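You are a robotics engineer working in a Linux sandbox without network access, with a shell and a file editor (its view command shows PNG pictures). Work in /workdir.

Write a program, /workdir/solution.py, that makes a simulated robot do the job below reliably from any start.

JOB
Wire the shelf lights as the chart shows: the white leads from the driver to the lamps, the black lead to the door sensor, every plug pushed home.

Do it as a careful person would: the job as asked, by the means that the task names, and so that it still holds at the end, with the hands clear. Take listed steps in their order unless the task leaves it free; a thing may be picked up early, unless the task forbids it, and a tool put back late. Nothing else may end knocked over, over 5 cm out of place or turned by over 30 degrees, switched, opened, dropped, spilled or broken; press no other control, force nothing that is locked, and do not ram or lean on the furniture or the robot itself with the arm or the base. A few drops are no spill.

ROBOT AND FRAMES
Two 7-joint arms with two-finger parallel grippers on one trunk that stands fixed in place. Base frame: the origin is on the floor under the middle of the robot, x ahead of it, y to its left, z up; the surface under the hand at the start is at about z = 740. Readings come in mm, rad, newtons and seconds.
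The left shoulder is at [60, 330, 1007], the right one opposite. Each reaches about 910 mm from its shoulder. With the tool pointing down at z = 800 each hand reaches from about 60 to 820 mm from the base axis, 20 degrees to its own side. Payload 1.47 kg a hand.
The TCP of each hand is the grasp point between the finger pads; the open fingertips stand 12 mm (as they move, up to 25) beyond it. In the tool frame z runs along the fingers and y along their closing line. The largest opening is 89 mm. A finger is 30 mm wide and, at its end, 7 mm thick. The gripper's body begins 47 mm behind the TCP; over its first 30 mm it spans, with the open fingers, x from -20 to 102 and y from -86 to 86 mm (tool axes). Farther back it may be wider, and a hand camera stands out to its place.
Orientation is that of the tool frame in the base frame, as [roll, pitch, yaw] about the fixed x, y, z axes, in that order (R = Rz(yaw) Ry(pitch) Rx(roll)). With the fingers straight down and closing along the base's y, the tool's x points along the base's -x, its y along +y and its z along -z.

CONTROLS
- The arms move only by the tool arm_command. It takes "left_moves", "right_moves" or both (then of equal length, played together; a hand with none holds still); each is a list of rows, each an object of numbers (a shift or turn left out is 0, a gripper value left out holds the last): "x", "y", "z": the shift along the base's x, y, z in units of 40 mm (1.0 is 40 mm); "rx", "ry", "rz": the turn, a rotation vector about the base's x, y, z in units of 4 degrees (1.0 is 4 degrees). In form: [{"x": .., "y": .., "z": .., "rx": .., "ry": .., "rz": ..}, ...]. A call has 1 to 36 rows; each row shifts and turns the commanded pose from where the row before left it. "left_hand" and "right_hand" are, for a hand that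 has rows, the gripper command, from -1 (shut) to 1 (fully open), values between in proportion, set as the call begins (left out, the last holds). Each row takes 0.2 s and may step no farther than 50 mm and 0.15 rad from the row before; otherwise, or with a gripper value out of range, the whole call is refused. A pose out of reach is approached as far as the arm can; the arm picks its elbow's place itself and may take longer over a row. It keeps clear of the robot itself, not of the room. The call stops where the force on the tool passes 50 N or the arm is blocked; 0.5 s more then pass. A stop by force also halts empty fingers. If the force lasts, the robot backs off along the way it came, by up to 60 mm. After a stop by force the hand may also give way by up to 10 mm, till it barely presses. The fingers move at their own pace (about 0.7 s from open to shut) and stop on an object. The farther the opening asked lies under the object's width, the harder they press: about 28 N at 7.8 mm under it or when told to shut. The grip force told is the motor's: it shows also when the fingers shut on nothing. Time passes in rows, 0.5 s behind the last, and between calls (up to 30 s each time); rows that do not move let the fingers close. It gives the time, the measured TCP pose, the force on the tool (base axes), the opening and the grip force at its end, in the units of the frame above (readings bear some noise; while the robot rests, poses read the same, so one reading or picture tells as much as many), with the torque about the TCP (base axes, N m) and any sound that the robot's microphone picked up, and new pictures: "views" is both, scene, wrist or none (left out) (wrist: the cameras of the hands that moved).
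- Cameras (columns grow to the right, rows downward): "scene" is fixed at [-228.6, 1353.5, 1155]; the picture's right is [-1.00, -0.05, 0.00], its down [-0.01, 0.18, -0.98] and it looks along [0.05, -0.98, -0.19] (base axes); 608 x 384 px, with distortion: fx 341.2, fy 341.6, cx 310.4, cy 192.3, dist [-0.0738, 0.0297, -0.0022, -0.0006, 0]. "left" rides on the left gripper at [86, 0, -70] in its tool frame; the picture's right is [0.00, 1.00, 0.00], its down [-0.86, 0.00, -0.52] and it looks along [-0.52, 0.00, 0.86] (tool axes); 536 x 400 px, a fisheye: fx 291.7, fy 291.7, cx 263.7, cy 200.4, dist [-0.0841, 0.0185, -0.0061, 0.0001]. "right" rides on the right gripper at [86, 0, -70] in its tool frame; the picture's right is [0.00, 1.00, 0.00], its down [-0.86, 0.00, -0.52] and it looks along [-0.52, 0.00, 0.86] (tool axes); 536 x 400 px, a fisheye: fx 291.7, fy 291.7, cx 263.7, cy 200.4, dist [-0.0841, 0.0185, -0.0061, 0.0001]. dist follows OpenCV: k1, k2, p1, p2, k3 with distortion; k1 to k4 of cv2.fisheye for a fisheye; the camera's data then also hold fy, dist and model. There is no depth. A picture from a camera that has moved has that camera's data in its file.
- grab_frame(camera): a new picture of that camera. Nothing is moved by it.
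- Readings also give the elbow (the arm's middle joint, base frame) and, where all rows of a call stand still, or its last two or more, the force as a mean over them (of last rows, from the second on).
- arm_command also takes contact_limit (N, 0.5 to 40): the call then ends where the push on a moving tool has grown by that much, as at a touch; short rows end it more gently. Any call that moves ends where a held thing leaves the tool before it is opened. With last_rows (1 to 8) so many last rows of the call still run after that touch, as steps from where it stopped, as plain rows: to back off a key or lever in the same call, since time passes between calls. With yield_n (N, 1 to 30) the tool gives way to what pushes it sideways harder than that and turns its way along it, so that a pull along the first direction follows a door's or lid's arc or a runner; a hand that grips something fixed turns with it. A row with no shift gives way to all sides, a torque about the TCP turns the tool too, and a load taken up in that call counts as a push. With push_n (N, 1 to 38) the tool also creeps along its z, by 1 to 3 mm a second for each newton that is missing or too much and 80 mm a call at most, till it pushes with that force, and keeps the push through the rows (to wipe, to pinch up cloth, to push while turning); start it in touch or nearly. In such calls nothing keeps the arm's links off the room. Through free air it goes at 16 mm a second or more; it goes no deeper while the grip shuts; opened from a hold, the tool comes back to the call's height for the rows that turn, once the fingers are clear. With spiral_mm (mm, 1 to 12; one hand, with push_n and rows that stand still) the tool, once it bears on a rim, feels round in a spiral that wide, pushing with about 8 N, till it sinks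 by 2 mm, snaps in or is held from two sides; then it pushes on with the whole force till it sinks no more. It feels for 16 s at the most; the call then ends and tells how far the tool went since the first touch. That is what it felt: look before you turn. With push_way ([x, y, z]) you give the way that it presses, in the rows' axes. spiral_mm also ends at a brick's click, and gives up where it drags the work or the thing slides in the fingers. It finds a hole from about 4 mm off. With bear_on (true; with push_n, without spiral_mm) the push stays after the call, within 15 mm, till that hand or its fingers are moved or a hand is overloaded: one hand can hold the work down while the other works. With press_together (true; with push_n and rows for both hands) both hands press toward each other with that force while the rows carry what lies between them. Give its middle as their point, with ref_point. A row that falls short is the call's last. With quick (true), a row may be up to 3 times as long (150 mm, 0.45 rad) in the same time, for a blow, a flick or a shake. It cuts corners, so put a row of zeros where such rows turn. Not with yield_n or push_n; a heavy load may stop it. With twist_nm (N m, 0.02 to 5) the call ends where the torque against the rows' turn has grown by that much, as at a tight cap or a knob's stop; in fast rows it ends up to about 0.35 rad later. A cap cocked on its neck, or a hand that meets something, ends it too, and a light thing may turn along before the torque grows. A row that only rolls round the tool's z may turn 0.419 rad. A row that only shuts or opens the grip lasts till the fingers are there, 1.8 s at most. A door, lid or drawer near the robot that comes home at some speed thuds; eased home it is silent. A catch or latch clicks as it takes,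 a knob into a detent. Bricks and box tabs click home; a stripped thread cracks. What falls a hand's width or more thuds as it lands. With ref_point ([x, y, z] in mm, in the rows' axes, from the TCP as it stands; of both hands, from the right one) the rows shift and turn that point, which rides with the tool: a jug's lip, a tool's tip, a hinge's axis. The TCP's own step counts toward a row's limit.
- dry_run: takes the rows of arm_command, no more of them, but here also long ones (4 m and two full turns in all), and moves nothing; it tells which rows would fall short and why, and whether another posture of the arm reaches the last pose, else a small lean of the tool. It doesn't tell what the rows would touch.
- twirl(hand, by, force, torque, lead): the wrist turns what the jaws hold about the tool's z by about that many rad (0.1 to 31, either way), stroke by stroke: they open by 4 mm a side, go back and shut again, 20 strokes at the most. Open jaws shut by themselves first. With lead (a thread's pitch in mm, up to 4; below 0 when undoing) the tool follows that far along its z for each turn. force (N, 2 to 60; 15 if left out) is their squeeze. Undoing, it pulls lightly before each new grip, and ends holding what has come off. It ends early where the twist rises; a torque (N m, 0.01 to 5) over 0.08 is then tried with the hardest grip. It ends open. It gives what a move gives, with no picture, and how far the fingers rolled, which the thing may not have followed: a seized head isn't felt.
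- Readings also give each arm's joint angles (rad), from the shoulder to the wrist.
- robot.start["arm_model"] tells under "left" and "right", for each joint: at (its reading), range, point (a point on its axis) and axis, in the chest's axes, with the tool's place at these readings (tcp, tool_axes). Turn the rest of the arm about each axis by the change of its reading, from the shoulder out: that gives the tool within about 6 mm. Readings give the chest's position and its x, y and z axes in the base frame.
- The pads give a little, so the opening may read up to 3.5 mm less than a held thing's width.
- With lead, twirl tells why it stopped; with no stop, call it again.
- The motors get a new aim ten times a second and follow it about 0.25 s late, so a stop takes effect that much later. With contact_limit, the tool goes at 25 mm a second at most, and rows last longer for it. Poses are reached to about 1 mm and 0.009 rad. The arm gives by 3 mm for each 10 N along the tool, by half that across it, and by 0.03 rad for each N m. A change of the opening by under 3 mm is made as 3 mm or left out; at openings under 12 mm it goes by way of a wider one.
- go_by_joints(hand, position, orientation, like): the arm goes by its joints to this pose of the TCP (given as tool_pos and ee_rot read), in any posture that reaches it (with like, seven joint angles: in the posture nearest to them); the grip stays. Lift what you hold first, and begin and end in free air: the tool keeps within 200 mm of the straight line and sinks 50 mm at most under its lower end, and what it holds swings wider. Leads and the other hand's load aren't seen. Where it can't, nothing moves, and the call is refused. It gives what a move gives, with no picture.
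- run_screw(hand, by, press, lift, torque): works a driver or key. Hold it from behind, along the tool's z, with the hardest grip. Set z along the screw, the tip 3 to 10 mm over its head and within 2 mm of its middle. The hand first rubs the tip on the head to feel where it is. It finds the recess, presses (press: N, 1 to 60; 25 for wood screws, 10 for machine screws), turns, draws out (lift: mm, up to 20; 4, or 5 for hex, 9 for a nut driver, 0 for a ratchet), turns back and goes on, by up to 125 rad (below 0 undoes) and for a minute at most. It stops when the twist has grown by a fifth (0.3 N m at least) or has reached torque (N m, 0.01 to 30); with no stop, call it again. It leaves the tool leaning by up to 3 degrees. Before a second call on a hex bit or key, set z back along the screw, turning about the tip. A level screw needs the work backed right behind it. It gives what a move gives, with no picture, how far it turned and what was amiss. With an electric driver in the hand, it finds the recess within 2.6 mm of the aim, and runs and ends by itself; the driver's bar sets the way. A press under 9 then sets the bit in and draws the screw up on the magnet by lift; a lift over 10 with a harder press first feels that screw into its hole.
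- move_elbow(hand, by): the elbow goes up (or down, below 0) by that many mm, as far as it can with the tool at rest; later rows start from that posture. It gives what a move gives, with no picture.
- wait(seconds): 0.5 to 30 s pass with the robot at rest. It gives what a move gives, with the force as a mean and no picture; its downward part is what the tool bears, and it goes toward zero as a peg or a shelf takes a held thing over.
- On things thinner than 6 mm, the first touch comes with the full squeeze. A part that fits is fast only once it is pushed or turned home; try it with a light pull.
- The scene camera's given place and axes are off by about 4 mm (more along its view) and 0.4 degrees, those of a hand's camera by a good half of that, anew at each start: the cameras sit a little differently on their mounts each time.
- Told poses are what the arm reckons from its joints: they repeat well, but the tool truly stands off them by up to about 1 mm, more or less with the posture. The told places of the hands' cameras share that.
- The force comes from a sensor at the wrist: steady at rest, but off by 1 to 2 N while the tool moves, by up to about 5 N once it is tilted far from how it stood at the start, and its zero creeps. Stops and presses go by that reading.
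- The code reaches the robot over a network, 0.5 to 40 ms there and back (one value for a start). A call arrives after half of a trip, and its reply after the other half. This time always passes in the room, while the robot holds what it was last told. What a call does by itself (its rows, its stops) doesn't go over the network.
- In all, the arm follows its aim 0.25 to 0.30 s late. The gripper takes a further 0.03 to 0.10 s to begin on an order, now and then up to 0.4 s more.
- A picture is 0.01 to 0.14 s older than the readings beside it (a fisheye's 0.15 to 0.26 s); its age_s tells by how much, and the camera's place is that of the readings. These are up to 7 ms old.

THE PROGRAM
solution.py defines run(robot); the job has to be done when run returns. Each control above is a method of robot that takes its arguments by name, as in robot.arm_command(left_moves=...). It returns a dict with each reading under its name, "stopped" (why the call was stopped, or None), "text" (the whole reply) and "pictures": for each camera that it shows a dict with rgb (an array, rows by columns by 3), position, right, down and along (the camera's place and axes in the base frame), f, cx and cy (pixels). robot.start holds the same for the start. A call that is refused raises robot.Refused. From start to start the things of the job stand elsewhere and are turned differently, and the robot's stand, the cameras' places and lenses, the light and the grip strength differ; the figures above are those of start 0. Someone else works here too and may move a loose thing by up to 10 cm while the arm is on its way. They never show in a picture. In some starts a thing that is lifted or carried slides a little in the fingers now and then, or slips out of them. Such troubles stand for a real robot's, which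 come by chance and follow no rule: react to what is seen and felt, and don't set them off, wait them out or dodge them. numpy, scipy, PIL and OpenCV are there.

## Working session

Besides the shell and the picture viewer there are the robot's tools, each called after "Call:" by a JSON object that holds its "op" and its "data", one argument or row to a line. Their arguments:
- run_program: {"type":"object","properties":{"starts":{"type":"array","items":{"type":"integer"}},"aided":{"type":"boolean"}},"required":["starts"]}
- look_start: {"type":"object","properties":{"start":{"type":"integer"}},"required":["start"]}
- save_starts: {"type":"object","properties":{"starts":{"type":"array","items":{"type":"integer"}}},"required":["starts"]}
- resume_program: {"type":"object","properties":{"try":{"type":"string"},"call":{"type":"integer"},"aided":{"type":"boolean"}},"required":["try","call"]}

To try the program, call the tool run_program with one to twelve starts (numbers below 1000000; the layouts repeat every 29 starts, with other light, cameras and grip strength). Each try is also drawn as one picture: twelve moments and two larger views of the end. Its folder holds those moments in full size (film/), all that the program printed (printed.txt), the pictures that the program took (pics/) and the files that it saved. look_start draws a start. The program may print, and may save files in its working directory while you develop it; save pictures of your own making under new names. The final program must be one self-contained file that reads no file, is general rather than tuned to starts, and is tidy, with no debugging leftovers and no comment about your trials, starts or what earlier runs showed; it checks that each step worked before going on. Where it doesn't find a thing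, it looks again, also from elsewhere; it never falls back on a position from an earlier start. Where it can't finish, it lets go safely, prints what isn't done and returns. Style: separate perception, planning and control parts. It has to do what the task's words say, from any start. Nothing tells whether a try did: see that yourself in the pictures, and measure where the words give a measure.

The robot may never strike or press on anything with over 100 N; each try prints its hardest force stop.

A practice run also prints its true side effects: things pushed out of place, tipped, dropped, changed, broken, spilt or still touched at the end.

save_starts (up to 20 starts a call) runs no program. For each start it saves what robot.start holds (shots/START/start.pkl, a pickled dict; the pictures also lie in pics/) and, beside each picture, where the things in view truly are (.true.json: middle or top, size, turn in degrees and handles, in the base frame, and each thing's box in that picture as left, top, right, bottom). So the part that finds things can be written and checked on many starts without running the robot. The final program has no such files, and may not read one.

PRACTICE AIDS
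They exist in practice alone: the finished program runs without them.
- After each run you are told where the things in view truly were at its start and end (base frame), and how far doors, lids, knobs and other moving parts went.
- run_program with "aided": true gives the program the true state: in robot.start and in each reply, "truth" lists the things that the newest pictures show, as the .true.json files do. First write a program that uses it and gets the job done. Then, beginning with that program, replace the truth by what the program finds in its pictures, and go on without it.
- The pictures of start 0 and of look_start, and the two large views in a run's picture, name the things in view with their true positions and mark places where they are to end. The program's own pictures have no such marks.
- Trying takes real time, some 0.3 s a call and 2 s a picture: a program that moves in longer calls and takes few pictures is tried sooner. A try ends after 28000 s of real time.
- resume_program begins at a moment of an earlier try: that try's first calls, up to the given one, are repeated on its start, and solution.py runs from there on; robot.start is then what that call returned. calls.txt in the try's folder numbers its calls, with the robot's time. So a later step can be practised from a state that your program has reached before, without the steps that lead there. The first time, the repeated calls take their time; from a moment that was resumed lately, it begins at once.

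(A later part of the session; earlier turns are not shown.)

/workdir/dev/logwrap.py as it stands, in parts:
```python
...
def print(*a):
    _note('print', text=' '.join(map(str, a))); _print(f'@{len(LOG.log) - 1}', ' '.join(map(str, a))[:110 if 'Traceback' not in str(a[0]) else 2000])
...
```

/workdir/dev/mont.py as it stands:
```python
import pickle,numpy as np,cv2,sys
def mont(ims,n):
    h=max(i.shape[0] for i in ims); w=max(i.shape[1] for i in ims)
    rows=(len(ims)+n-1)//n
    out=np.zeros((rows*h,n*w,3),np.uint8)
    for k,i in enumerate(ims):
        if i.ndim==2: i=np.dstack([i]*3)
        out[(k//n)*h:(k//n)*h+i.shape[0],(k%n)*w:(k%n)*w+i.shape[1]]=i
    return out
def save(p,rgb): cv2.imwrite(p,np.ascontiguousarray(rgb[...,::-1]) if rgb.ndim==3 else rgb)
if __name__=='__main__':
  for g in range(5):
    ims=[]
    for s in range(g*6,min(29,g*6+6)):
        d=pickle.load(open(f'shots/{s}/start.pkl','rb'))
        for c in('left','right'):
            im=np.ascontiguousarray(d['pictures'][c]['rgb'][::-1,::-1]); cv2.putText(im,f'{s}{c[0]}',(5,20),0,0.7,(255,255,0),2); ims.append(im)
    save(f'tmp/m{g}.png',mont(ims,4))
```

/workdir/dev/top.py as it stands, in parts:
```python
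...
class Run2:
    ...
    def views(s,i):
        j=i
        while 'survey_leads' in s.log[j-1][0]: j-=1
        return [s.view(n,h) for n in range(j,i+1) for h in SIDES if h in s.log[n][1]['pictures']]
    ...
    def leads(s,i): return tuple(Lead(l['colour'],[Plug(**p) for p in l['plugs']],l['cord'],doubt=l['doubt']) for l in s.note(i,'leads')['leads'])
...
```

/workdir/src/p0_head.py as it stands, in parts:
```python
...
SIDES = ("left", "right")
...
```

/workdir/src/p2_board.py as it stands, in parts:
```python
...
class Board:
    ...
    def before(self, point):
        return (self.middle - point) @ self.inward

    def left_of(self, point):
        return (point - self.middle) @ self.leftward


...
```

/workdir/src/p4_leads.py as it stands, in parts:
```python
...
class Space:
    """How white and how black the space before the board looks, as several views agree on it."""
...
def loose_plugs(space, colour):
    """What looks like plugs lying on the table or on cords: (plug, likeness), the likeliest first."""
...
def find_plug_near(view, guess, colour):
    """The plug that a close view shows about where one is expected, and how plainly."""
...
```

```bash
cd /workdir && cat dev/t28.py && cat dev/logwrap.py && cat dev/top.py && cat dev/steps.py && ls runs runs/013* | head -60
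```

```text
__name__='x'; exec(open('/workdir/dev/top.py').read())
for path in sys.argv[1:]:
    R=Run2(path); b=R.board; o=[]; prev=(); T=0
    for i in R.surveys:
        sp=Space(R.views(i)[:4],b); old=R.leads(i); s=''
        for c,n in (('white',3),('black',1)):
            t=time.time(); lp=loose_plugs(sp,c); T+=time.time()-t
            P=[p for l in old if l.colour==c for p in l.plugs if not p.socket]
            true=[f for f in lp if any(np.linalg.norm(f[0].grip-p.grip)<6 for p in P)]; false=[f for f in lp if not any(f is g for g in true)]
            if len(true)!=len(P): s+=f'[{c[0]} miss]'
            if true and min(f[1] for f in true)<.7: s+=f'[{c[0]} t{min(f[1] for f in true):.2f}]'
            if false and false[0][1]>.5: s+=f'[{c[0]} f{false[0][1]:.2f} z{false[0][0].front[2]:.0f}]'
        o.append(s or '.')
    print(path[9:],*o,round(T/len(o),1),flush=True)


# ---- development only: log every reply
import pickle as _pickle, time as _time, traceback as _tb, sys as _sys
class _Logged:
    def __init__(s, robot):
        s._r = robot; s.start = robot.start; s.Refused = robot.Refused; s.log = [('start', robot.start)]; s.notes = []
    def __getattr__(s, name):
        f = getattr(s._r, name)
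        def g(**k):
            r = f(**k)
            fr = _sys._getframe(1); names = []
            while fr and len(names) < 5:
                if fr.f_code.co_name not in ('command', 'g', '_run', 'run', '<module>'): names.append(fr.f_code.co_name)
                if fr.f_code.co_name == 'run': break
                fr = fr.f_back
            hands = '+'.join(h for h in ('left', 'right') if h + '_moves' in k)
            s.log.append((f"{hands} {'<'.join(names[:3])}", r))
            return r
        return g
def _plain(p): return dict(front=p.front, heading=p.heading, socket=p.socket)
def _note(kind, **k): LOG.notes.append((len(LOG.log) - 1, kind, k))
_sb = survey_board
def survey_board(arms):
    b, w = _sb(arms); _note('board', middle=b.middle, heading=b.heading, sockets=b.sockets, wiring=w, shift=arms.mount_shift); return b, w
_ns = Planner.next_step
def _next(self, leads, home, *a):
    _note('leads', leads=[dict(colour=l.colour, plugs=[_plain(p) for p in l.plugs], cord=l.cord, doubt=l.doubt) for l in leads], home=list(home))
    st = _ns(self, leads, home, *a)
    if st: _note('step', lead=leads.index(st.lead), end=st.end, plug=_plain(st.plug), target=_plain(st.target), cord=st.cord_point, hold=st.hold(), hand=st.hand(),
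                 cost=self.effort(st) + hindrance(*st.hold(), np.vstack([x.spheres for x in leads if x is not st.lead]), 1.5))
    return st
Planner.next_step = _next
_fp = find_plug_near
def find_plug_near(v, g, c):
    p, s = _fp(v, g, c); _note('near', plug=_plain(p), off=p.grip - g.grip, score=s); return p, s
_print = print
def print(*a):
    _note('print', text=' '.join(map(str, a))); _print(f'@{len(LOG.log) - 1}', ' '.join(map(str, a))[:110 if 'Traceback' not in str(a[0]) else 2000])
_run = run
def run(robot):
    lg = _Logged(robot)
    globals()['LOG'] = lg
    try:
        _run(lg)
    except Exception:
        print(_tb.format_exc())
    finally:
        _pickle.dump(lg.log, open('log.pkl', 'wb')); _pickle.dump(lg.notes, open('notes.pkl', 'wb'))
exec(open('/workdir/dev/data.py').read())
class Run2:
        s.log=pickle.load(open(path+'/log.pkl','rb')); s.notes=pickle.load(open(path+'/notes.pkl','rb'))
        k=[k for _,t,k in s.notes if t=='board'][0]; s.board=Board(k['middle'],k['heading'],k['sockets']); s.sh=k['shift']; s.wiring=k['wiring']
        s.surveys=[i for i,t,k in s.notes if t=='leads']
    def view(s,i,h): return View(s.log[i][1]['pictures'][h],s.sh[h])
    def views(s,i):
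        j=i
        while 'survey_leads' in s.log[j-1][0]: j-=1
        return [s.view(n,h) for n in range(j,i+1) for h in SIDES if h in s.log[n][1]['pictures']]
    def note(s,i,kind): return next((k for j,t,k in s.notes if j==i and t==kind),None)
    def leads(s,i): return tuple(Lead(l['colour'],[Plug(**p) for p in l['plugs']],l['cord'],doubt=l['doubt']) for l in s.note(i,'leads')['leads'])
def mosaic(views,b,step=2.0,z=8,mid=0,half=500):
    pts=grid(b.point(-30,mid+half,z),-step*b.inward,-step*b.leftward,int(380/step),int(2*half/step))
    best=np.full(pts.shape[:2],-1e9); out=np.zeros(pts.shape,np.float32)
    for v in views:
        rgb,ins=v.warp(pts); w=-np.linalg.norm(pts-v.position,axis=-1)-1000*(~ins)-300*v.behind_fingers(pts)
        m=w>best; out[m]=rgb[m]*(120/max(rgb[ins].mean() if ins.any() else 1,1)); best[m]=w[m]
    return np.ascontiguousarray(out.clip(0,255).astype(np.uint8))
def overlay(im,b,leads,step,mid=0,half=500,st=None):
    P=lambda p:(int((mid+half-b.left_of(p))/step),int((b.before(p)+30)/step))
    for l,col in zip(leads,((255,0,0),(0,160,255),(255,0,255),(0,255,0))):
        for q in l.cord[::2]: cv2.circle(im,P(q),1,col,-1)
        for p in l.plugs: cv2.line(im,P(p.front),P(p.back(26)),col,2)
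    if st: cv2.arrowedLine(im,P(st['hold'][0]),P(st['hold'][0]+st['target']['front']-st['plug']['front']),(255,255,0),1)
if __name__=='__main__':
    ims=[]; step=float(sys.argv[2])
    for a in sys.argv[3:]:
        p,_,ks=a.partition(':'); R=Run2('runs/'+p)
        for i in ([int(x) for x in ks.split(',')] if ks else R.surveys):
            im=mosaic(R.views(i)[:4],R.board,step); overlay(im,R.board,R.leads(i),step,st=R.note(i,'step'))
            cv2.putText(im,f'{p[9:]} @{i}',(3,im.shape[0]-5),0,0.5,(255,255,0),1); ims.append(im)
    save('tmp/v.png',mont(ims,int(sys.argv[1])))
import sys,pickle,numpy as np
for path in sys.argv[1:]:
    log=pickle.load(open(path+'/log.pkl','rb')); notes=pickle.load(open(path+'/notes.pkl','rb'))
    print('==',path)
    b=[k for _,t,k in notes if t=='board']
    if not b: print(notes); continue
    m=b[0]['middle']; rel=lambda p:'[%.0f,%.0f]'%(m[0]-p[0],p[1]-m[1])
    st=[n for n,(i,t,k) in enumerate(notes) if t=='leads']+[len(notes)]
    for a,z in zip(st,st[1:]):
        i0=notes[a][0]; i1=notes[z][0] if z<len(notes) else len(log)-1
        o=f"@{i0} d{max(l['doubt'] for l in notes[a][2]['leads']):.1f} "
        for i,t,k in notes[a+1:z]:
            if t=='step': o+=f"{k['hand'][0]} {k['plug']['socket'] or rel(k['hold'][0])}{np.degrees(k['hold'][1]):.0f}° {'~%d'%k['cord'] if k['cord'] else ''}>{k['target']['socket'] or rel(k['target']['front'])} c{k['cost']:.1f} "
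            if t=='near': o+=f"n{np.linalg.norm(k['off']):.0f}/{k['score']:.1f} "
            if t=='print': o+='!'+k['text'][:70]+' '
        prev=None
        for j in range(i0+1,i1+1):
            tag,r=log[j]; h=tag.split(' ')[0]
            if h in('left','right'):
                x=m[0]-r[h+'_tool_pos'][0]
                if 'set_opening<close_on' in tag: o+=f"z{r[h+'_tool_pos'][2]:.0f} w{r[h+'_grip_width']} "
                if 'feel<plug_in' in tag: o+=f"| t{x:.1f} "
                if ' push<' in tag: o+=f"{'S' if r['stopped'] and ('sank' in r['stopped'] or 'felt' in r['stopped']) or any('too' in q and 'touch' in q for q in r) else 'p'}{x:.1f}({r['clock']-log[j-1][1]['clock']:.0f}s,{np.degrees(r[h+'_ee_rot'][1]):.0f}°) "
            if r.get('heard'): o+=f"*{r['heard']}{'' if r['heard']=='snap' else j} "
        print(o)
runs:
002_start1
004_start0
005_start0
006_start0
007_start0
008_start12
008_start19
008_start28
008_start3
009_start0
009_start3
009_start4
009_start8
010_start4
011_start1
011_start10
011_start11
011_start12
011_start16
011_start2
011_start20
011_start21
011_start5
011_start6
011_start7
011_start9
012_start12
012_start9
013_start30
013_start33
013_start36
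013_start37
013_start39
013_start40
013_start42
013_start48
013_start50
013_start51
013_start52
013_start56

runs/013_start30:
calls.txt
film
film.png
log.pkl
notes.pkl
pics
printed.txt
solution.py

runs/013_start33:
calls.txt
film
film.png
log.pkl
notes.pkl
pics
printed.txt
```

```bash
cd /workdir && cat dev/data.py | head -40; python3 dev/steps.py runs/013_start51; cat > dev/t29.py <<'E'
__name__='x'; exec(open('/workdir/dev/top.py').read())
R=Run2(sys.argv[1]); b=R.board
for i in R.surveys[:int(sys.argv[2])]:
    sp=Space(R.views(i)[:4],b); old=R.leads(i)
    rel=lambda p:'[%.0f,%.0f,z%.0f %.0f°]'%(b.before(p.grip),b.left_of(p.grip),p.front[2],np.degrees(p.heading))
    print(i,'old',[rel(p) for l in old if l.colour=='white' for p in l.plugs if not p.socket])
    print('   new',[(rel(p),round(s,2)) for p,s in loose_plugs(sp,'white')[:9]])
E
python3 dev/t29.py runs/013_start51 5
```

```text
import sys,pickle,glob,time,json,os; sys.path.insert(0,'/workdir/dev')
from mont import *
exec(''.join(open(f).read() for f in sorted(glob.glob('/workdir/src/p[1-5]*.py')+['/workdir/src/p0_head.py'])))
OFF=dict(zip(['A','B','1','2','3','SW','C','SENSOR'],[310,190,75,25,-25,-75,-190,-310]))
def true_leads(states, board):
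    L = {}
    for state in states:
        for t in state['truth']:
            if t['name'].endswith('lead'):
                key = min(L, key=lambda k: np.linalg.norm(np.subtract(k, t['centre'])), default=None)
                if key is None or np.linalg.norm(np.subtract(key, t['centre'])) > 5 or L[key][0] != t['name'].split()[0]: key = tuple(t['centre'])
                cur = L.setdefault(key, (t['name'].split()[0], []))
            elif t['name'].endswith('plug'):
                h = wrap(np.radians(t['yaw'] + 90))
                front = np.array(t['centre']) + direction(h) * (14 if cur[0] == 'white' else 12)
                so = [n for n, p in board.sockets.items() if np.linalg.norm(p - front) < 9]
                if all(np.linalg.norm(p.front - front) > 5 for p in cur[1]): cur[1].append(Plug(front, h, so[0] if so else None))
    return list(L.values())
class Run:
        s.path=path; s.log=log=pickle.load(open(path+'/log.pkl','rb'))
        s.strip=find_strip([View(log[0][1]['pictures'][h]) for h in SIDES])
        s.board=Board(np.round(s.strip.middle/[50,50,1])*[50,50,1],0.0); s.board.sockets={n:s.board.point(0,o,43.5) for n,o in OFF.items()}
        c=path+'/shift.pkl'
        if not os.path.exists(c): pickle.dump({h:find_mount_shift([r['pictures'][h] for _,r in log[1:4]],log[1][1][h+'_grip_width']) for h in SIDES},open(c,'wb'))
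        s.sh=pickle.load(open(c,'rb'))
        idx=[i for i,(t,r) in enumerate(log) if 'overhead' in t and len(r['pictures'])==2]
        s.surveys=[i for i in idx if i+1 in idx and i-1 not in idx]
    def view(s,i,h): return View(s.log[i][1]['pictures'][h],s.sh[h])
    def views(s,i): return [s.view(j,h) for j in (i,i+1) for h in SIDES]
    def truth(s,i): return true_leads([s.log[j][1] for j in (i,i+1)],s.board)
== runs/013_start51
@9 d1.0 r [119,-203]12° >[141,-199] c0.1 n1/1.0 z766 w12.7 
@23 d0.9 r [123,42]-17° >[91,-68] c0.4 n4/1.0 z766 w12.7 
@37 d1.0 l [124,-7]23° >1 c0.5 n3/1.0 z766 w12.7 | t30.9 p28.4(1s,1°) S20.7(4s,3°) *snap 
@51 d1.0 r [128,-46]-40° >3 c0.4 n2/1.0 z766 w12.7 | t31.1 p28.9(1s,0°) S21.3(17s,2°) *snap 
@65 d0.8 r [68,-113]-17° >C c0.3 n2/1.0 z766 w12.7 | t30.0 p27.0(1s,1°) S19.5(3s,3°) *snap 
@79 d0.8 l [133,335]24° >A c0.4 n1/1.0 z767 w12.7 | t30.4 p26.6(1s,0°) p20.7(1s,1°) *snap 
@93 d0.8 l [122,201]47° >2 c0.7 n1/1.0 z766 w12.7 | t30.5 p28.4(1s,1°) S22.0(9s,2°) *snap 
@107 d0.9 l [73,156]36° >B c0.2 n2/1.0 z767 w12.7 | t30.9 p29.3(1s,1°) S25.3(8s,3°) p20.9(1s,4°) *snap 
@122 d0.7 r [159,-201]15° >SW c0.6 n3/1.0 z766 w12.7 | t33.6 p30.7(1s,0°) S19.9(3s,2°) *snap 
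@140 d1.2 r [37,-329]-9° ~7>[73,-243] c0.3 !Trying again: the fingers closed to 0.0 mm z766 w0.0 
@151 d1.2 r [25,-336]-12° ~9>[72,-244] c0.3 !Trying again: something is in the fingers' way 
@157 d0.6 r [90,-312]-36° >SENSOR c0.3 n2/1.0 z766 w12.7 | t32.8 p28.0(1s,0°) p20.2(1s,1°) *snap 
@171 d0.5 r SW0° >SW c0.0 !Trying again: the right hand fell short z803 w12.7 p21.3(1s,1°) 
@181 d0.5 !All leads are wired as the chart shows, and every plug is home. 
9 old ['[132,338,z746 13°]', '[129,219,z746 24°]', '[73,-115,z746 24°]', '[124,-7,z746 23°]', '[93,157,z746 -9°]', '[122,42,z746 -16°]']
   new [('[132,338,z746 14°]', np.float64(0.75)), ('[129,218,z746 24°]', np.float64(0.69)), ('[72,-114,z746 25°]', np.float64(0.63)), ('[93,156,z746 -9°]', np.float64(0.6)), ('[285,187,z746 -51°]', np.float64(0.53)), ('[123,-6,z746 25°]', np.float64(0.53)), ('[121,43,z758 -15°]', np.float64(0.53)), ('[306,238,z746 92°]', np.float64(0.51)), ('[296,274,z746 -123°]', np.float64(0.51))]
23 old ['[131,338,z746 14°]', '[129,218,z746 24°]', '[73,-115,z746 25°]', '[124,-7,z746 23°]', '[93,157,z746 -9°]', '[122,42,z746 -17°]']
   new [('[131,338,z746 14°]', np.float64(0.74)), ('[129,218,z746 24°]', np.float64(0.69)), ('[73,-114,z746 25°]', np.float64(0.6)), ('[93,156,z746 -8°]', np.float64(0.59)), ('[122,43,z758 -15°]', np.float64(0.56)), ('[284,188,z746 -51°]', np.float64(0.52)), ('[305,241,z746 89°]', np.float64(0.5)), ('[292,278,z746 -127°]', np.float64(0.5)), ('[293,131,z746 -83°]', np.float64(0.49))]
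37 old ['[132,336,z746 23°]', '[129,214,z746 35°]', '[73,-115,z746 25°]', '[124,-7,z746 23°]', '[90,159,z746 -16°]', '[107,-59,z746 -27°]']
   new [('[132,336,z746 23°]', np.float64(0.74)), ('[129,213,z746 35°]', np.float64(0.69)), ('[107,-59,z758 -28°]', np.float64(0.63)), ('[73,-114,z746 25°]', np.float64(0.63)), ('[90,159,z746 -16°]', np.float64(0.62)), ('[296,220,z746 86°]', np.float64(0.52)), ('[293,194,z746 -69°]', np.float64(0.51)), ('[123,-5,z746 25°]', np.float64(0.51)), ('[258,96,z746 90°]', np.float64(0.51))]
51 old ['[69,-113,z746 -13°]', '[132,336,z746 24°]', '[128,213,z746 36°]', '[90,159,z746 -13°]', '[128,-46,z746 -40°]']
   new [('[132,336,z746 24°]', np.float64(0.72)), ('[128,213,z746 36°]', np.float64(0.67)), ('[90,159,z746 -13°]', np.float64(0.62)), ('[128,-46,z758 -42°]', np.float64(0.61)), ('[69,-113,z746 -13°]', np.float64(0.6)), ('[293,191,z746 113°]', np.float64(0.52)), ('[298,220,z746 85°]', np.float64(0.51)), ('[270,129,z746 -111°]', np.float64(0.48)), ('[272,71,z746 -76°]', np.float64(0.48))]
65 old ['[68,-112,z746 -17°]', '[89,162,z746 -14°]', '[132,336,z746 24°]', '[128,210,z746 43°]']
   new [('[132,336,z746 24°]', np.float64(0.73)), ('[128,210,z746 43°]', np.float64(0.68)), ('[89,162,z746 -14°]', np.float64(0.62)), ('[68,-112,z746 -18°]', np.float64(0.6)), ('[291,210,z746 90°]', np.float64(0.51)), ('[277,170,z746 -50°]', np.float64(0.49)), ('[280,257,z746 62°]', np.float64(0.48)), ('[192,161,z746 -150°]', np.float64(0.47)), ('[208,28,z746 62°]', np.float64(0.44))]
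```

```bash
cd /workdir && cat > dev/t30.py <<'E'
__name__='x'; exec(open('/workdir/dev/top.py').read())
R=Run2(sys.argv[1]); b=R.board; i=int(sys.argv[2])
V=R.views(i)[:4]
sp=Space(V,b)
ims=[v.rgb for v in V]
a=mont(ims,2)
w=(sp.looks['white'][1].clip(0,1)*255).astype(np.uint8); w=cv2.resize(w,(a.shape[1],int(400*a.shape[1]/1200)))
save('tmp/v.png',np.vstack([a,np.dstack([w]*3)]))
E
python3 dev/t30.py runs/013_start51 9
```

```text
(no output)
```

View /workdir/tmp/v.png

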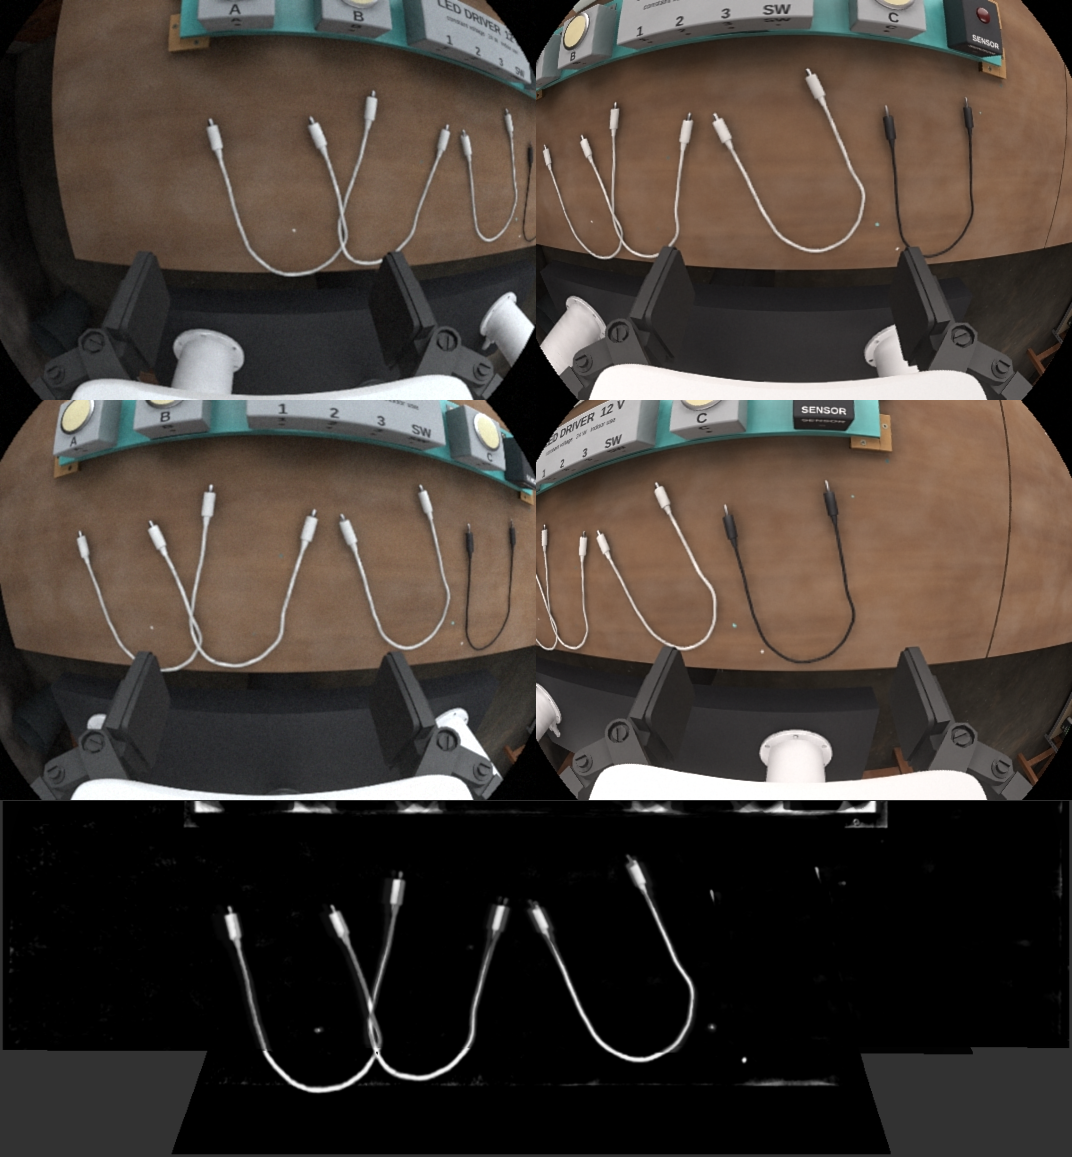

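```bash
cd /workdir && cat > dev/t31.py <<'E'
__name__='x'; exec(open('/workdir/dev/top.py').read())
for path in sys.argv[1:]:
    R=Run2(path); b=R.board; i=R.surveys[0]
    V=R.views(i)[:4]
    print(path,{h:np.round(R.sh[h],1).tolist() for h in SIDES})
    for l in R.leads(i):
        for p in l.plugs:
            o=''
            for v in V:
                off=p.grip-v.position
                if abs(off[1])<300:
                    q,s=find_plug_near(v,p,l.colour); d=q.grip-p.grip
                    o+=f' | {off[1]:5.0f}: {d[0]:4.1f},{d[1]:4.1f} {s:.2f}'
                else: o+=' | '+' '*21
            print(l.colour[0],f'{b.left_of(p.grip):5.0f}',o)
E
python3 dev/t31.py runs/013_start51 runs/013_start30 runs/013_start48
```

```text
runs/013_start51 {'left': [0.6, -2.6, 2.4], 'right': [1.3, 4.4, -1.4]}
w   338  |    57: -0.5,-0.6 1.02 |                       |   245:  0.7,-1.8 0.91 |                      
w   219  |   -63: -0.7,-0.4 0.96 |                       |   125:  0.4,-0.8 1.02 |                      
w  -115  |                       |   -21:  0.2, 0.7 1.02 |  -208: -2.3,-5.4 0.89 |   169:  1.1, 1.7 1.03
w    -7  |  -288: -2.8,-5.3 0.82 |    87:  0.6, 2.0 1.06 |  -100: -1.1,-3.4 0.97 |   277:  1.2, 3.9 0.92
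w   157  |  -125: -0.6,-0.3 0.99 |   250:  0.5, 7.0 0.94 |    64: -0.4,-0.5 1.05 |                      
w    42  |  -239: -0.9,-1.4 0.90 |   136:  0.3, 5.0 1.05 |   -51: -0.7,-0.8 1.02 |                      
b  -320  |                       |  -227: -0.7, 0.8 0.85 |                       |   -37: -0.0, 0.1 1.01
b  -203  |                       |  -110:  0.5, 0.5 0.97 |  -296: -2.3,-5.2 0.74 |    80:  1.2, 0.4 1.00
runs/013_start30 {'left': [0.6, 3.8, -1.7], 'right': [2.6, 1.1, -0.5]}
w   175  |  -102:  0.5,-0.5 1.02 |   264: -0.2, 2.3 0.89 |    88:  0.1,-0.2 1.07 |                      
w    59  |  -218:  0.1,-0.4 0.97 |   148:  0.0, 1.1 1.00 |   -28: -0.1,-0.7 1.06 |                      
w  -140  |                       |   -51:  0.1,-0.3 1.01 |  -226: -0.9,-0.7 0.96 |   141: -0.0, 0.8 1.03
w   -21  |  -297: -0.9,-0.6 0.86 |    68:  0.1, 0.3 1.04 |  -107: -0.3,-0.8 0.98 |   260: -0.3, 1.6 0.90
w   255  |   -21: -0.2,-0.2 0.97 |                       |   169:  0.2, 0.2 1.01 |                      
w   138  |  -139: -0.1,-0.5 0.94 |   227: -0.6, 1.5 0.93 |    51:  0.2,-0.2 1.02 |                      
b  -216  |                       |  -127:  0.1,-0.1 0.97 |                       |    65:  0.0,-0.0 1.00
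b  -334  |                       |  -245: -0.1, 0.0 0.86 |                       |   -53:  0.3,-0.2 0.99
runs/013_start48 {'left': [0.1, -1.8, 0.8], 'right': [-1.1, 1.1, 2.6]}
w   208  |   -73: -0.7,-0.4 0.95 |   298:  1.5,-0.9 0.87 |   117:  0.8, 0.7 0.98 |                      
w   313  |    31: -0.5,-0.3 0.95 |                       |   222:  0.6, 0.9 0.93 |                      
w   169  |  -113: -0.8,-0.4 0.96 |   258:  0.2,-0.7 0.93 |    77:  0.2, 0.6 1.02 |                      
w    48  |  -234: -0.7, 0.3 0.91 |   138:  0.2,-1.1 1.04 |   -43:  0.2, 0.6 1.02 |                      
w   -28  |                       |    62: -0.3,-0.8 1.04 |  -119:  0.1, 1.1 1.00 |   252: -0.0, 0.3 0.92
w  -139  |                       |   -49: -0.5,-0.6 1.04 |  -230:  0.3, 1.9 0.94 |   141:  0.2, 0.3 0.97
b  -242  |                       |  -152:  0.1,-0.4 0.95 |                       |    39:  0.4,-0.3 1.01
b  -356  |                       |  -267:  0.0,-1.0 0.83 |                       |   -76:  0.2,-0.2 1.00
```

```bash
cd /workdir && cat > dev/t32.py <<'E'
import sys,pickle,numpy as np
for path in sys.argv[1:]:
    log=pickle.load(open(path+'/log.pkl','rb')); notes=pickle.load(open(path+'/notes.pkl','rb'))
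    m=[k for _,t,k in notes if t=='board'][0]['middle']
    for j,(tag,r) in enumerate(log):
        if 'set_opening<let_go' in tag and ' push<' in log[j-1][0]:
            h=tag.split()[0]
            print(path[9:],j,'S' if 'touch' in log[j-1][1]['text'] or 'sank' in log[j-1][1]['text'] else 'p',*['%.1f F%.0f'%(m[0]-log[k][1][h+'_tool_pos'][0],log[k][1][h+'_wrist_force'][0]) for k in range(j-2,j+2)],sep=' | ')
E
python3 dev/t32.py runs/013_start5[012] runs/013_start30; python3 - <<'E'
import pickle
log=pickle.load(open('/workdir/runs/013_start51/log.pkl','rb'))
for j in (48,49,90,91): print(j,log[j][0],log[j][1]['text'][:700],'\n')
E
```

```text
start50 | 18 | S | 28.8 F-6 | 21.4 F-1 | 21.4 F0 | 21.5 F0
start50 | 32 | S | 26.3 F-8 | 18.8 F-0 | 18.8 F0 | 18.3 F0
start50 | 46 | S | 25.3 F-7 | 17.9 F-1 | 17.9 F0 | 17.8 F1
start50 | 60 | S | 29.5 F-6 | 21.8 F-2 | 21.8 F-0 | 21.4 F0
start50 | 74 | S | 27.1 F-8 | 20.2 F-1 | 20.2 F0 | 19.7 F0
start50 | 88 | S | 27.1 F-7 | 19.9 F-0 | 18.8 F0 | 19.5 F0
start50 | 102 | S | 32.1 F-5 | 21.9 F-2 | 21.9 F0 | 21.7 F0
start50 | 116 | S | 29.0 F-4 | 18.3 F-1 | 18.3 F0 | 17.9 F0
start51 | 48 | S | 28.4 F-8 | 20.7 F-1 | 20.7 F0 | 20.0 F0
start51 | 62 | S | 28.9 F-6 | 21.3 F-1 | 21.3 F0 | 20.7 F0
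start51 | 76 | S | 27.0 F-8 | 19.5 F-1 | 19.6 F0 | 19.4 F0
start51 | 90 | p | 26.6 F-7 | 20.7 F-15 | 20.8 F0 | 13.1 F0
start51 | 104 | S | 28.4 F-7 | 22.0 F-0 | 22.1 F0 | 21.4 F1
start51 | 119 | p | 25.3 F-2 | 20.9 F-13 | 20.9 F1 | 15.0 F0
start51 | 133 | S | 30.7 F-4 | 19.9 F-2 | 18.9 F0 | 19.7 F0
start51 | 168 | p | 28.0 F-3 | 20.2 F-12 | 20.2 F0 | 15.6 F0
start51 | 176 | p | 22.2 F-1 | 21.3 F-22 | 20.8 F0 | 11.4 F0
start52 | 28 | S | 25.7 F-7 | 19.1 F-1 | 19.1 F-0 | 18.8 F0
start52 | 42 | S | 26.0 F-8 | 18.9 F-0 | 18.9 F0 | 18.6 F0
start52 | 56 | S | 26.8 F-8 | 19.2 F-1 | 19.2 F0 | 19.2 F-0
start52 | 70 | S | 23.9 F-7 | 16.3 F-2 | 16.3 F-0 | 15.8 F-0
start52 | 84 | S | 27.8 F-7 | 20.4 F-0 | 20.4 F0 | 20.5 F0
start52 | 98 | S | 26.3 F-7 | 19.0 F-1 | 19.0 F0 | 18.4 F0
start52 | 112 | p | 30.2 F-4 | 19.7 F-10 | 19.8 F0 | 14.4 F1
start52 | 126 | S | 32.9 F-9 | 18.9 F-2 | 19.0 F0 | 19.0 F-0
start30 | 28 | S | 27.0 F-8 | 19.1 F-2 | 19.2 F0 | 18.9 F0
start30 | 42 | S | 27.6 F-7 | 19.8 F-2 | 19.9 F-0 | 19.6 F0
start30 | 56 | S | 26.6 F-6 | 18.9 F-1 | 18.9 F-0 | 18.5 F-0
start30 | 70 | S | 28.1 F-7 | 20.2 F-1 | 20.3 F-0 | 19.8 F-0
start30 | 84 | S | 27.2 F-7 | 18.6 F0 | 18.6 F0 | 18.4 F-0
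start30 | 98 | S | 27.3 F-7 | 19.2 F-1 | 19.3 F0 | 19.1 F0
start30 | 112 | S | 30.1 F-6 | 19.9 F-0 | 20.0 F-0 | 19.3 F-0
start30 | 126 | p | 26.7 F-3 | 19.0 F-11 | 19.0 F0 | 13.8 F0
48 left set_opening<let_go<work clock: 161.2
left_tool_pos: [529.9, 24.6, 803.7]
left_ee_rot: [-3.132, 0.06, -0.011]
left_wrist_force: [0.1, 0.1, 0.2]
left_mean force: [0.0, 0.06, 0.17]
left_wrist_torque: [-0.01, 0.03, 0.0]
left_grip_width: 21.6
left_gripper_force: 0.1
left_joint angles: [-0.042, 0.677, 0.723, 1.765, -0.503, 0.958, 0.88]
left_elbow: [276.1, 303.9, 1210.9]
right_tool_pos: [300.6, -494.5, 1019.2]
right_ee_rot: [3.142, 0.003, 0.005]
right_wrist_force: [-0.1, 0.2, -0.1]
right_mean force: [0.06, 0.22, 0.02]
right_wrist_torque: [-0.05, 0.0, -0.01]
right_grip_width: 88.8
right_gripper_force: 0.0
right_joint angles: [1.977, 0.726, -2.717, 2.449, 0.279, 1.382, -0.899]
right_elbow: [16.9, -176.0, 1257.9]
left joints 

49 left move<let_go<work clock: 162.3
left_tool_pos: [530.6, 24.5, 870.2]
left_ee_rot: [-3.131, 0.058, -0.011]
left_wrist_force: [0.5, 0.2, -0.2]
left_wrist_torque: [-0.02, 0.09, 0.0]
left_grip_width: 21.6
left_gripper_force: 0.1
left_joint angles: [-0.07, 0.572, 0.773, 1.716, -0.412, 1.087, 0.827]
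left_elbow: [252.0, 306.9, 1232.9]
right_tool_pos: [300.6, -494.5, 1019.2]
right_ee_rot: [3.142, 0.003, 0.005]
right_wrist_force: [0.0, 0.1, -0.1]
right_wrist_torque: [-0.02, 0.0, -0.01]
right_grip_width: 88.8
right_gripper_force: 0.0
right_joint angles: [1.977, 0.726, -2.717, 2.449, 0.279, 1.382, -0.899]
right_elbow: [16.9, -176.0, 1257.9]
left joints allow a turn about the tool's z of: [4.189, -2.443]
chest position: [- 

90 left set_opening<let_go<work clock: 271.2
left_tool_pos: [529.8, 259.8, 803.1]
left_ee_rot: [3.136, 0.011, 0.007]
left_wrist_force: [0.0, 0.9, -0.3]
left_mean force: [0.0, 0.9, -0.35]
left_wrist_torque: [-0.14, 0.01, 0.01]
left_grip_width: 21.6
left_gripper_force: 0.0
left_joint angles: [-0.412, 0.328, 0.564, 2.201, -0.265, 0.686, 0.344]
left_elbow: [196.1, 359.0, 1270.0]
right_tool_pos: [300.6, -494.8, 1019.5]
right_ee_rot: [3.138, -0.002, 0.002]
right_wrist_force: [-0.1, 0.1, 0.1]
right_mean force: [-0.07, -0.01, 0.02]
right_wrist_torque: [-0.03, -0.01, -0.02]
right_grip_width: 88.8
right_gripper_force: 0.0
right_joint angles: [2.012, 0.721, -2.744, 2.454, 0.264, 1.37, -0.878]
right_elbow: [10.9, -179.0, 1259.0]
left  

91 left move<let_go<work clock: 272.4
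left_tool_pos: [537.5, 260.6, 871.0]
left_ee_rot: [3.136, 0.0, 0.009]
left_wrist_force: [0.5, 0.4, -0.1]
left_wrist_torque: [-0.05, 0.08, 0.0]
left_grip_width: 21.6
left_gripper_force: 0.1
left_joint angles: [-0.445, 0.197, 0.607, 2.135, -0.141, 0.85, 0.255]
left_elbow: [162.9, 346.0, 1286.0]
right_tool_pos: [300.6, -494.7, 1019.5]
right_ee_rot: [3.138, -0.002, 0.002]
right_wrist_force: [-0.1, 0.3, -0.1]
right_wrist_torque: [-0.05, -0.02, -0.01]
right_grip_width: 88.8
right_gripper_force: 0.0
right_joint angles: [2.012, 0.721, -2.742, 2.454, 0.264, 1.372, -0.878]
right_elbow: [10.9, -179.0, 1259.0]
left joints allow a turn about the tool's z of: [3.84, -2.793]
chest position: [- 
```

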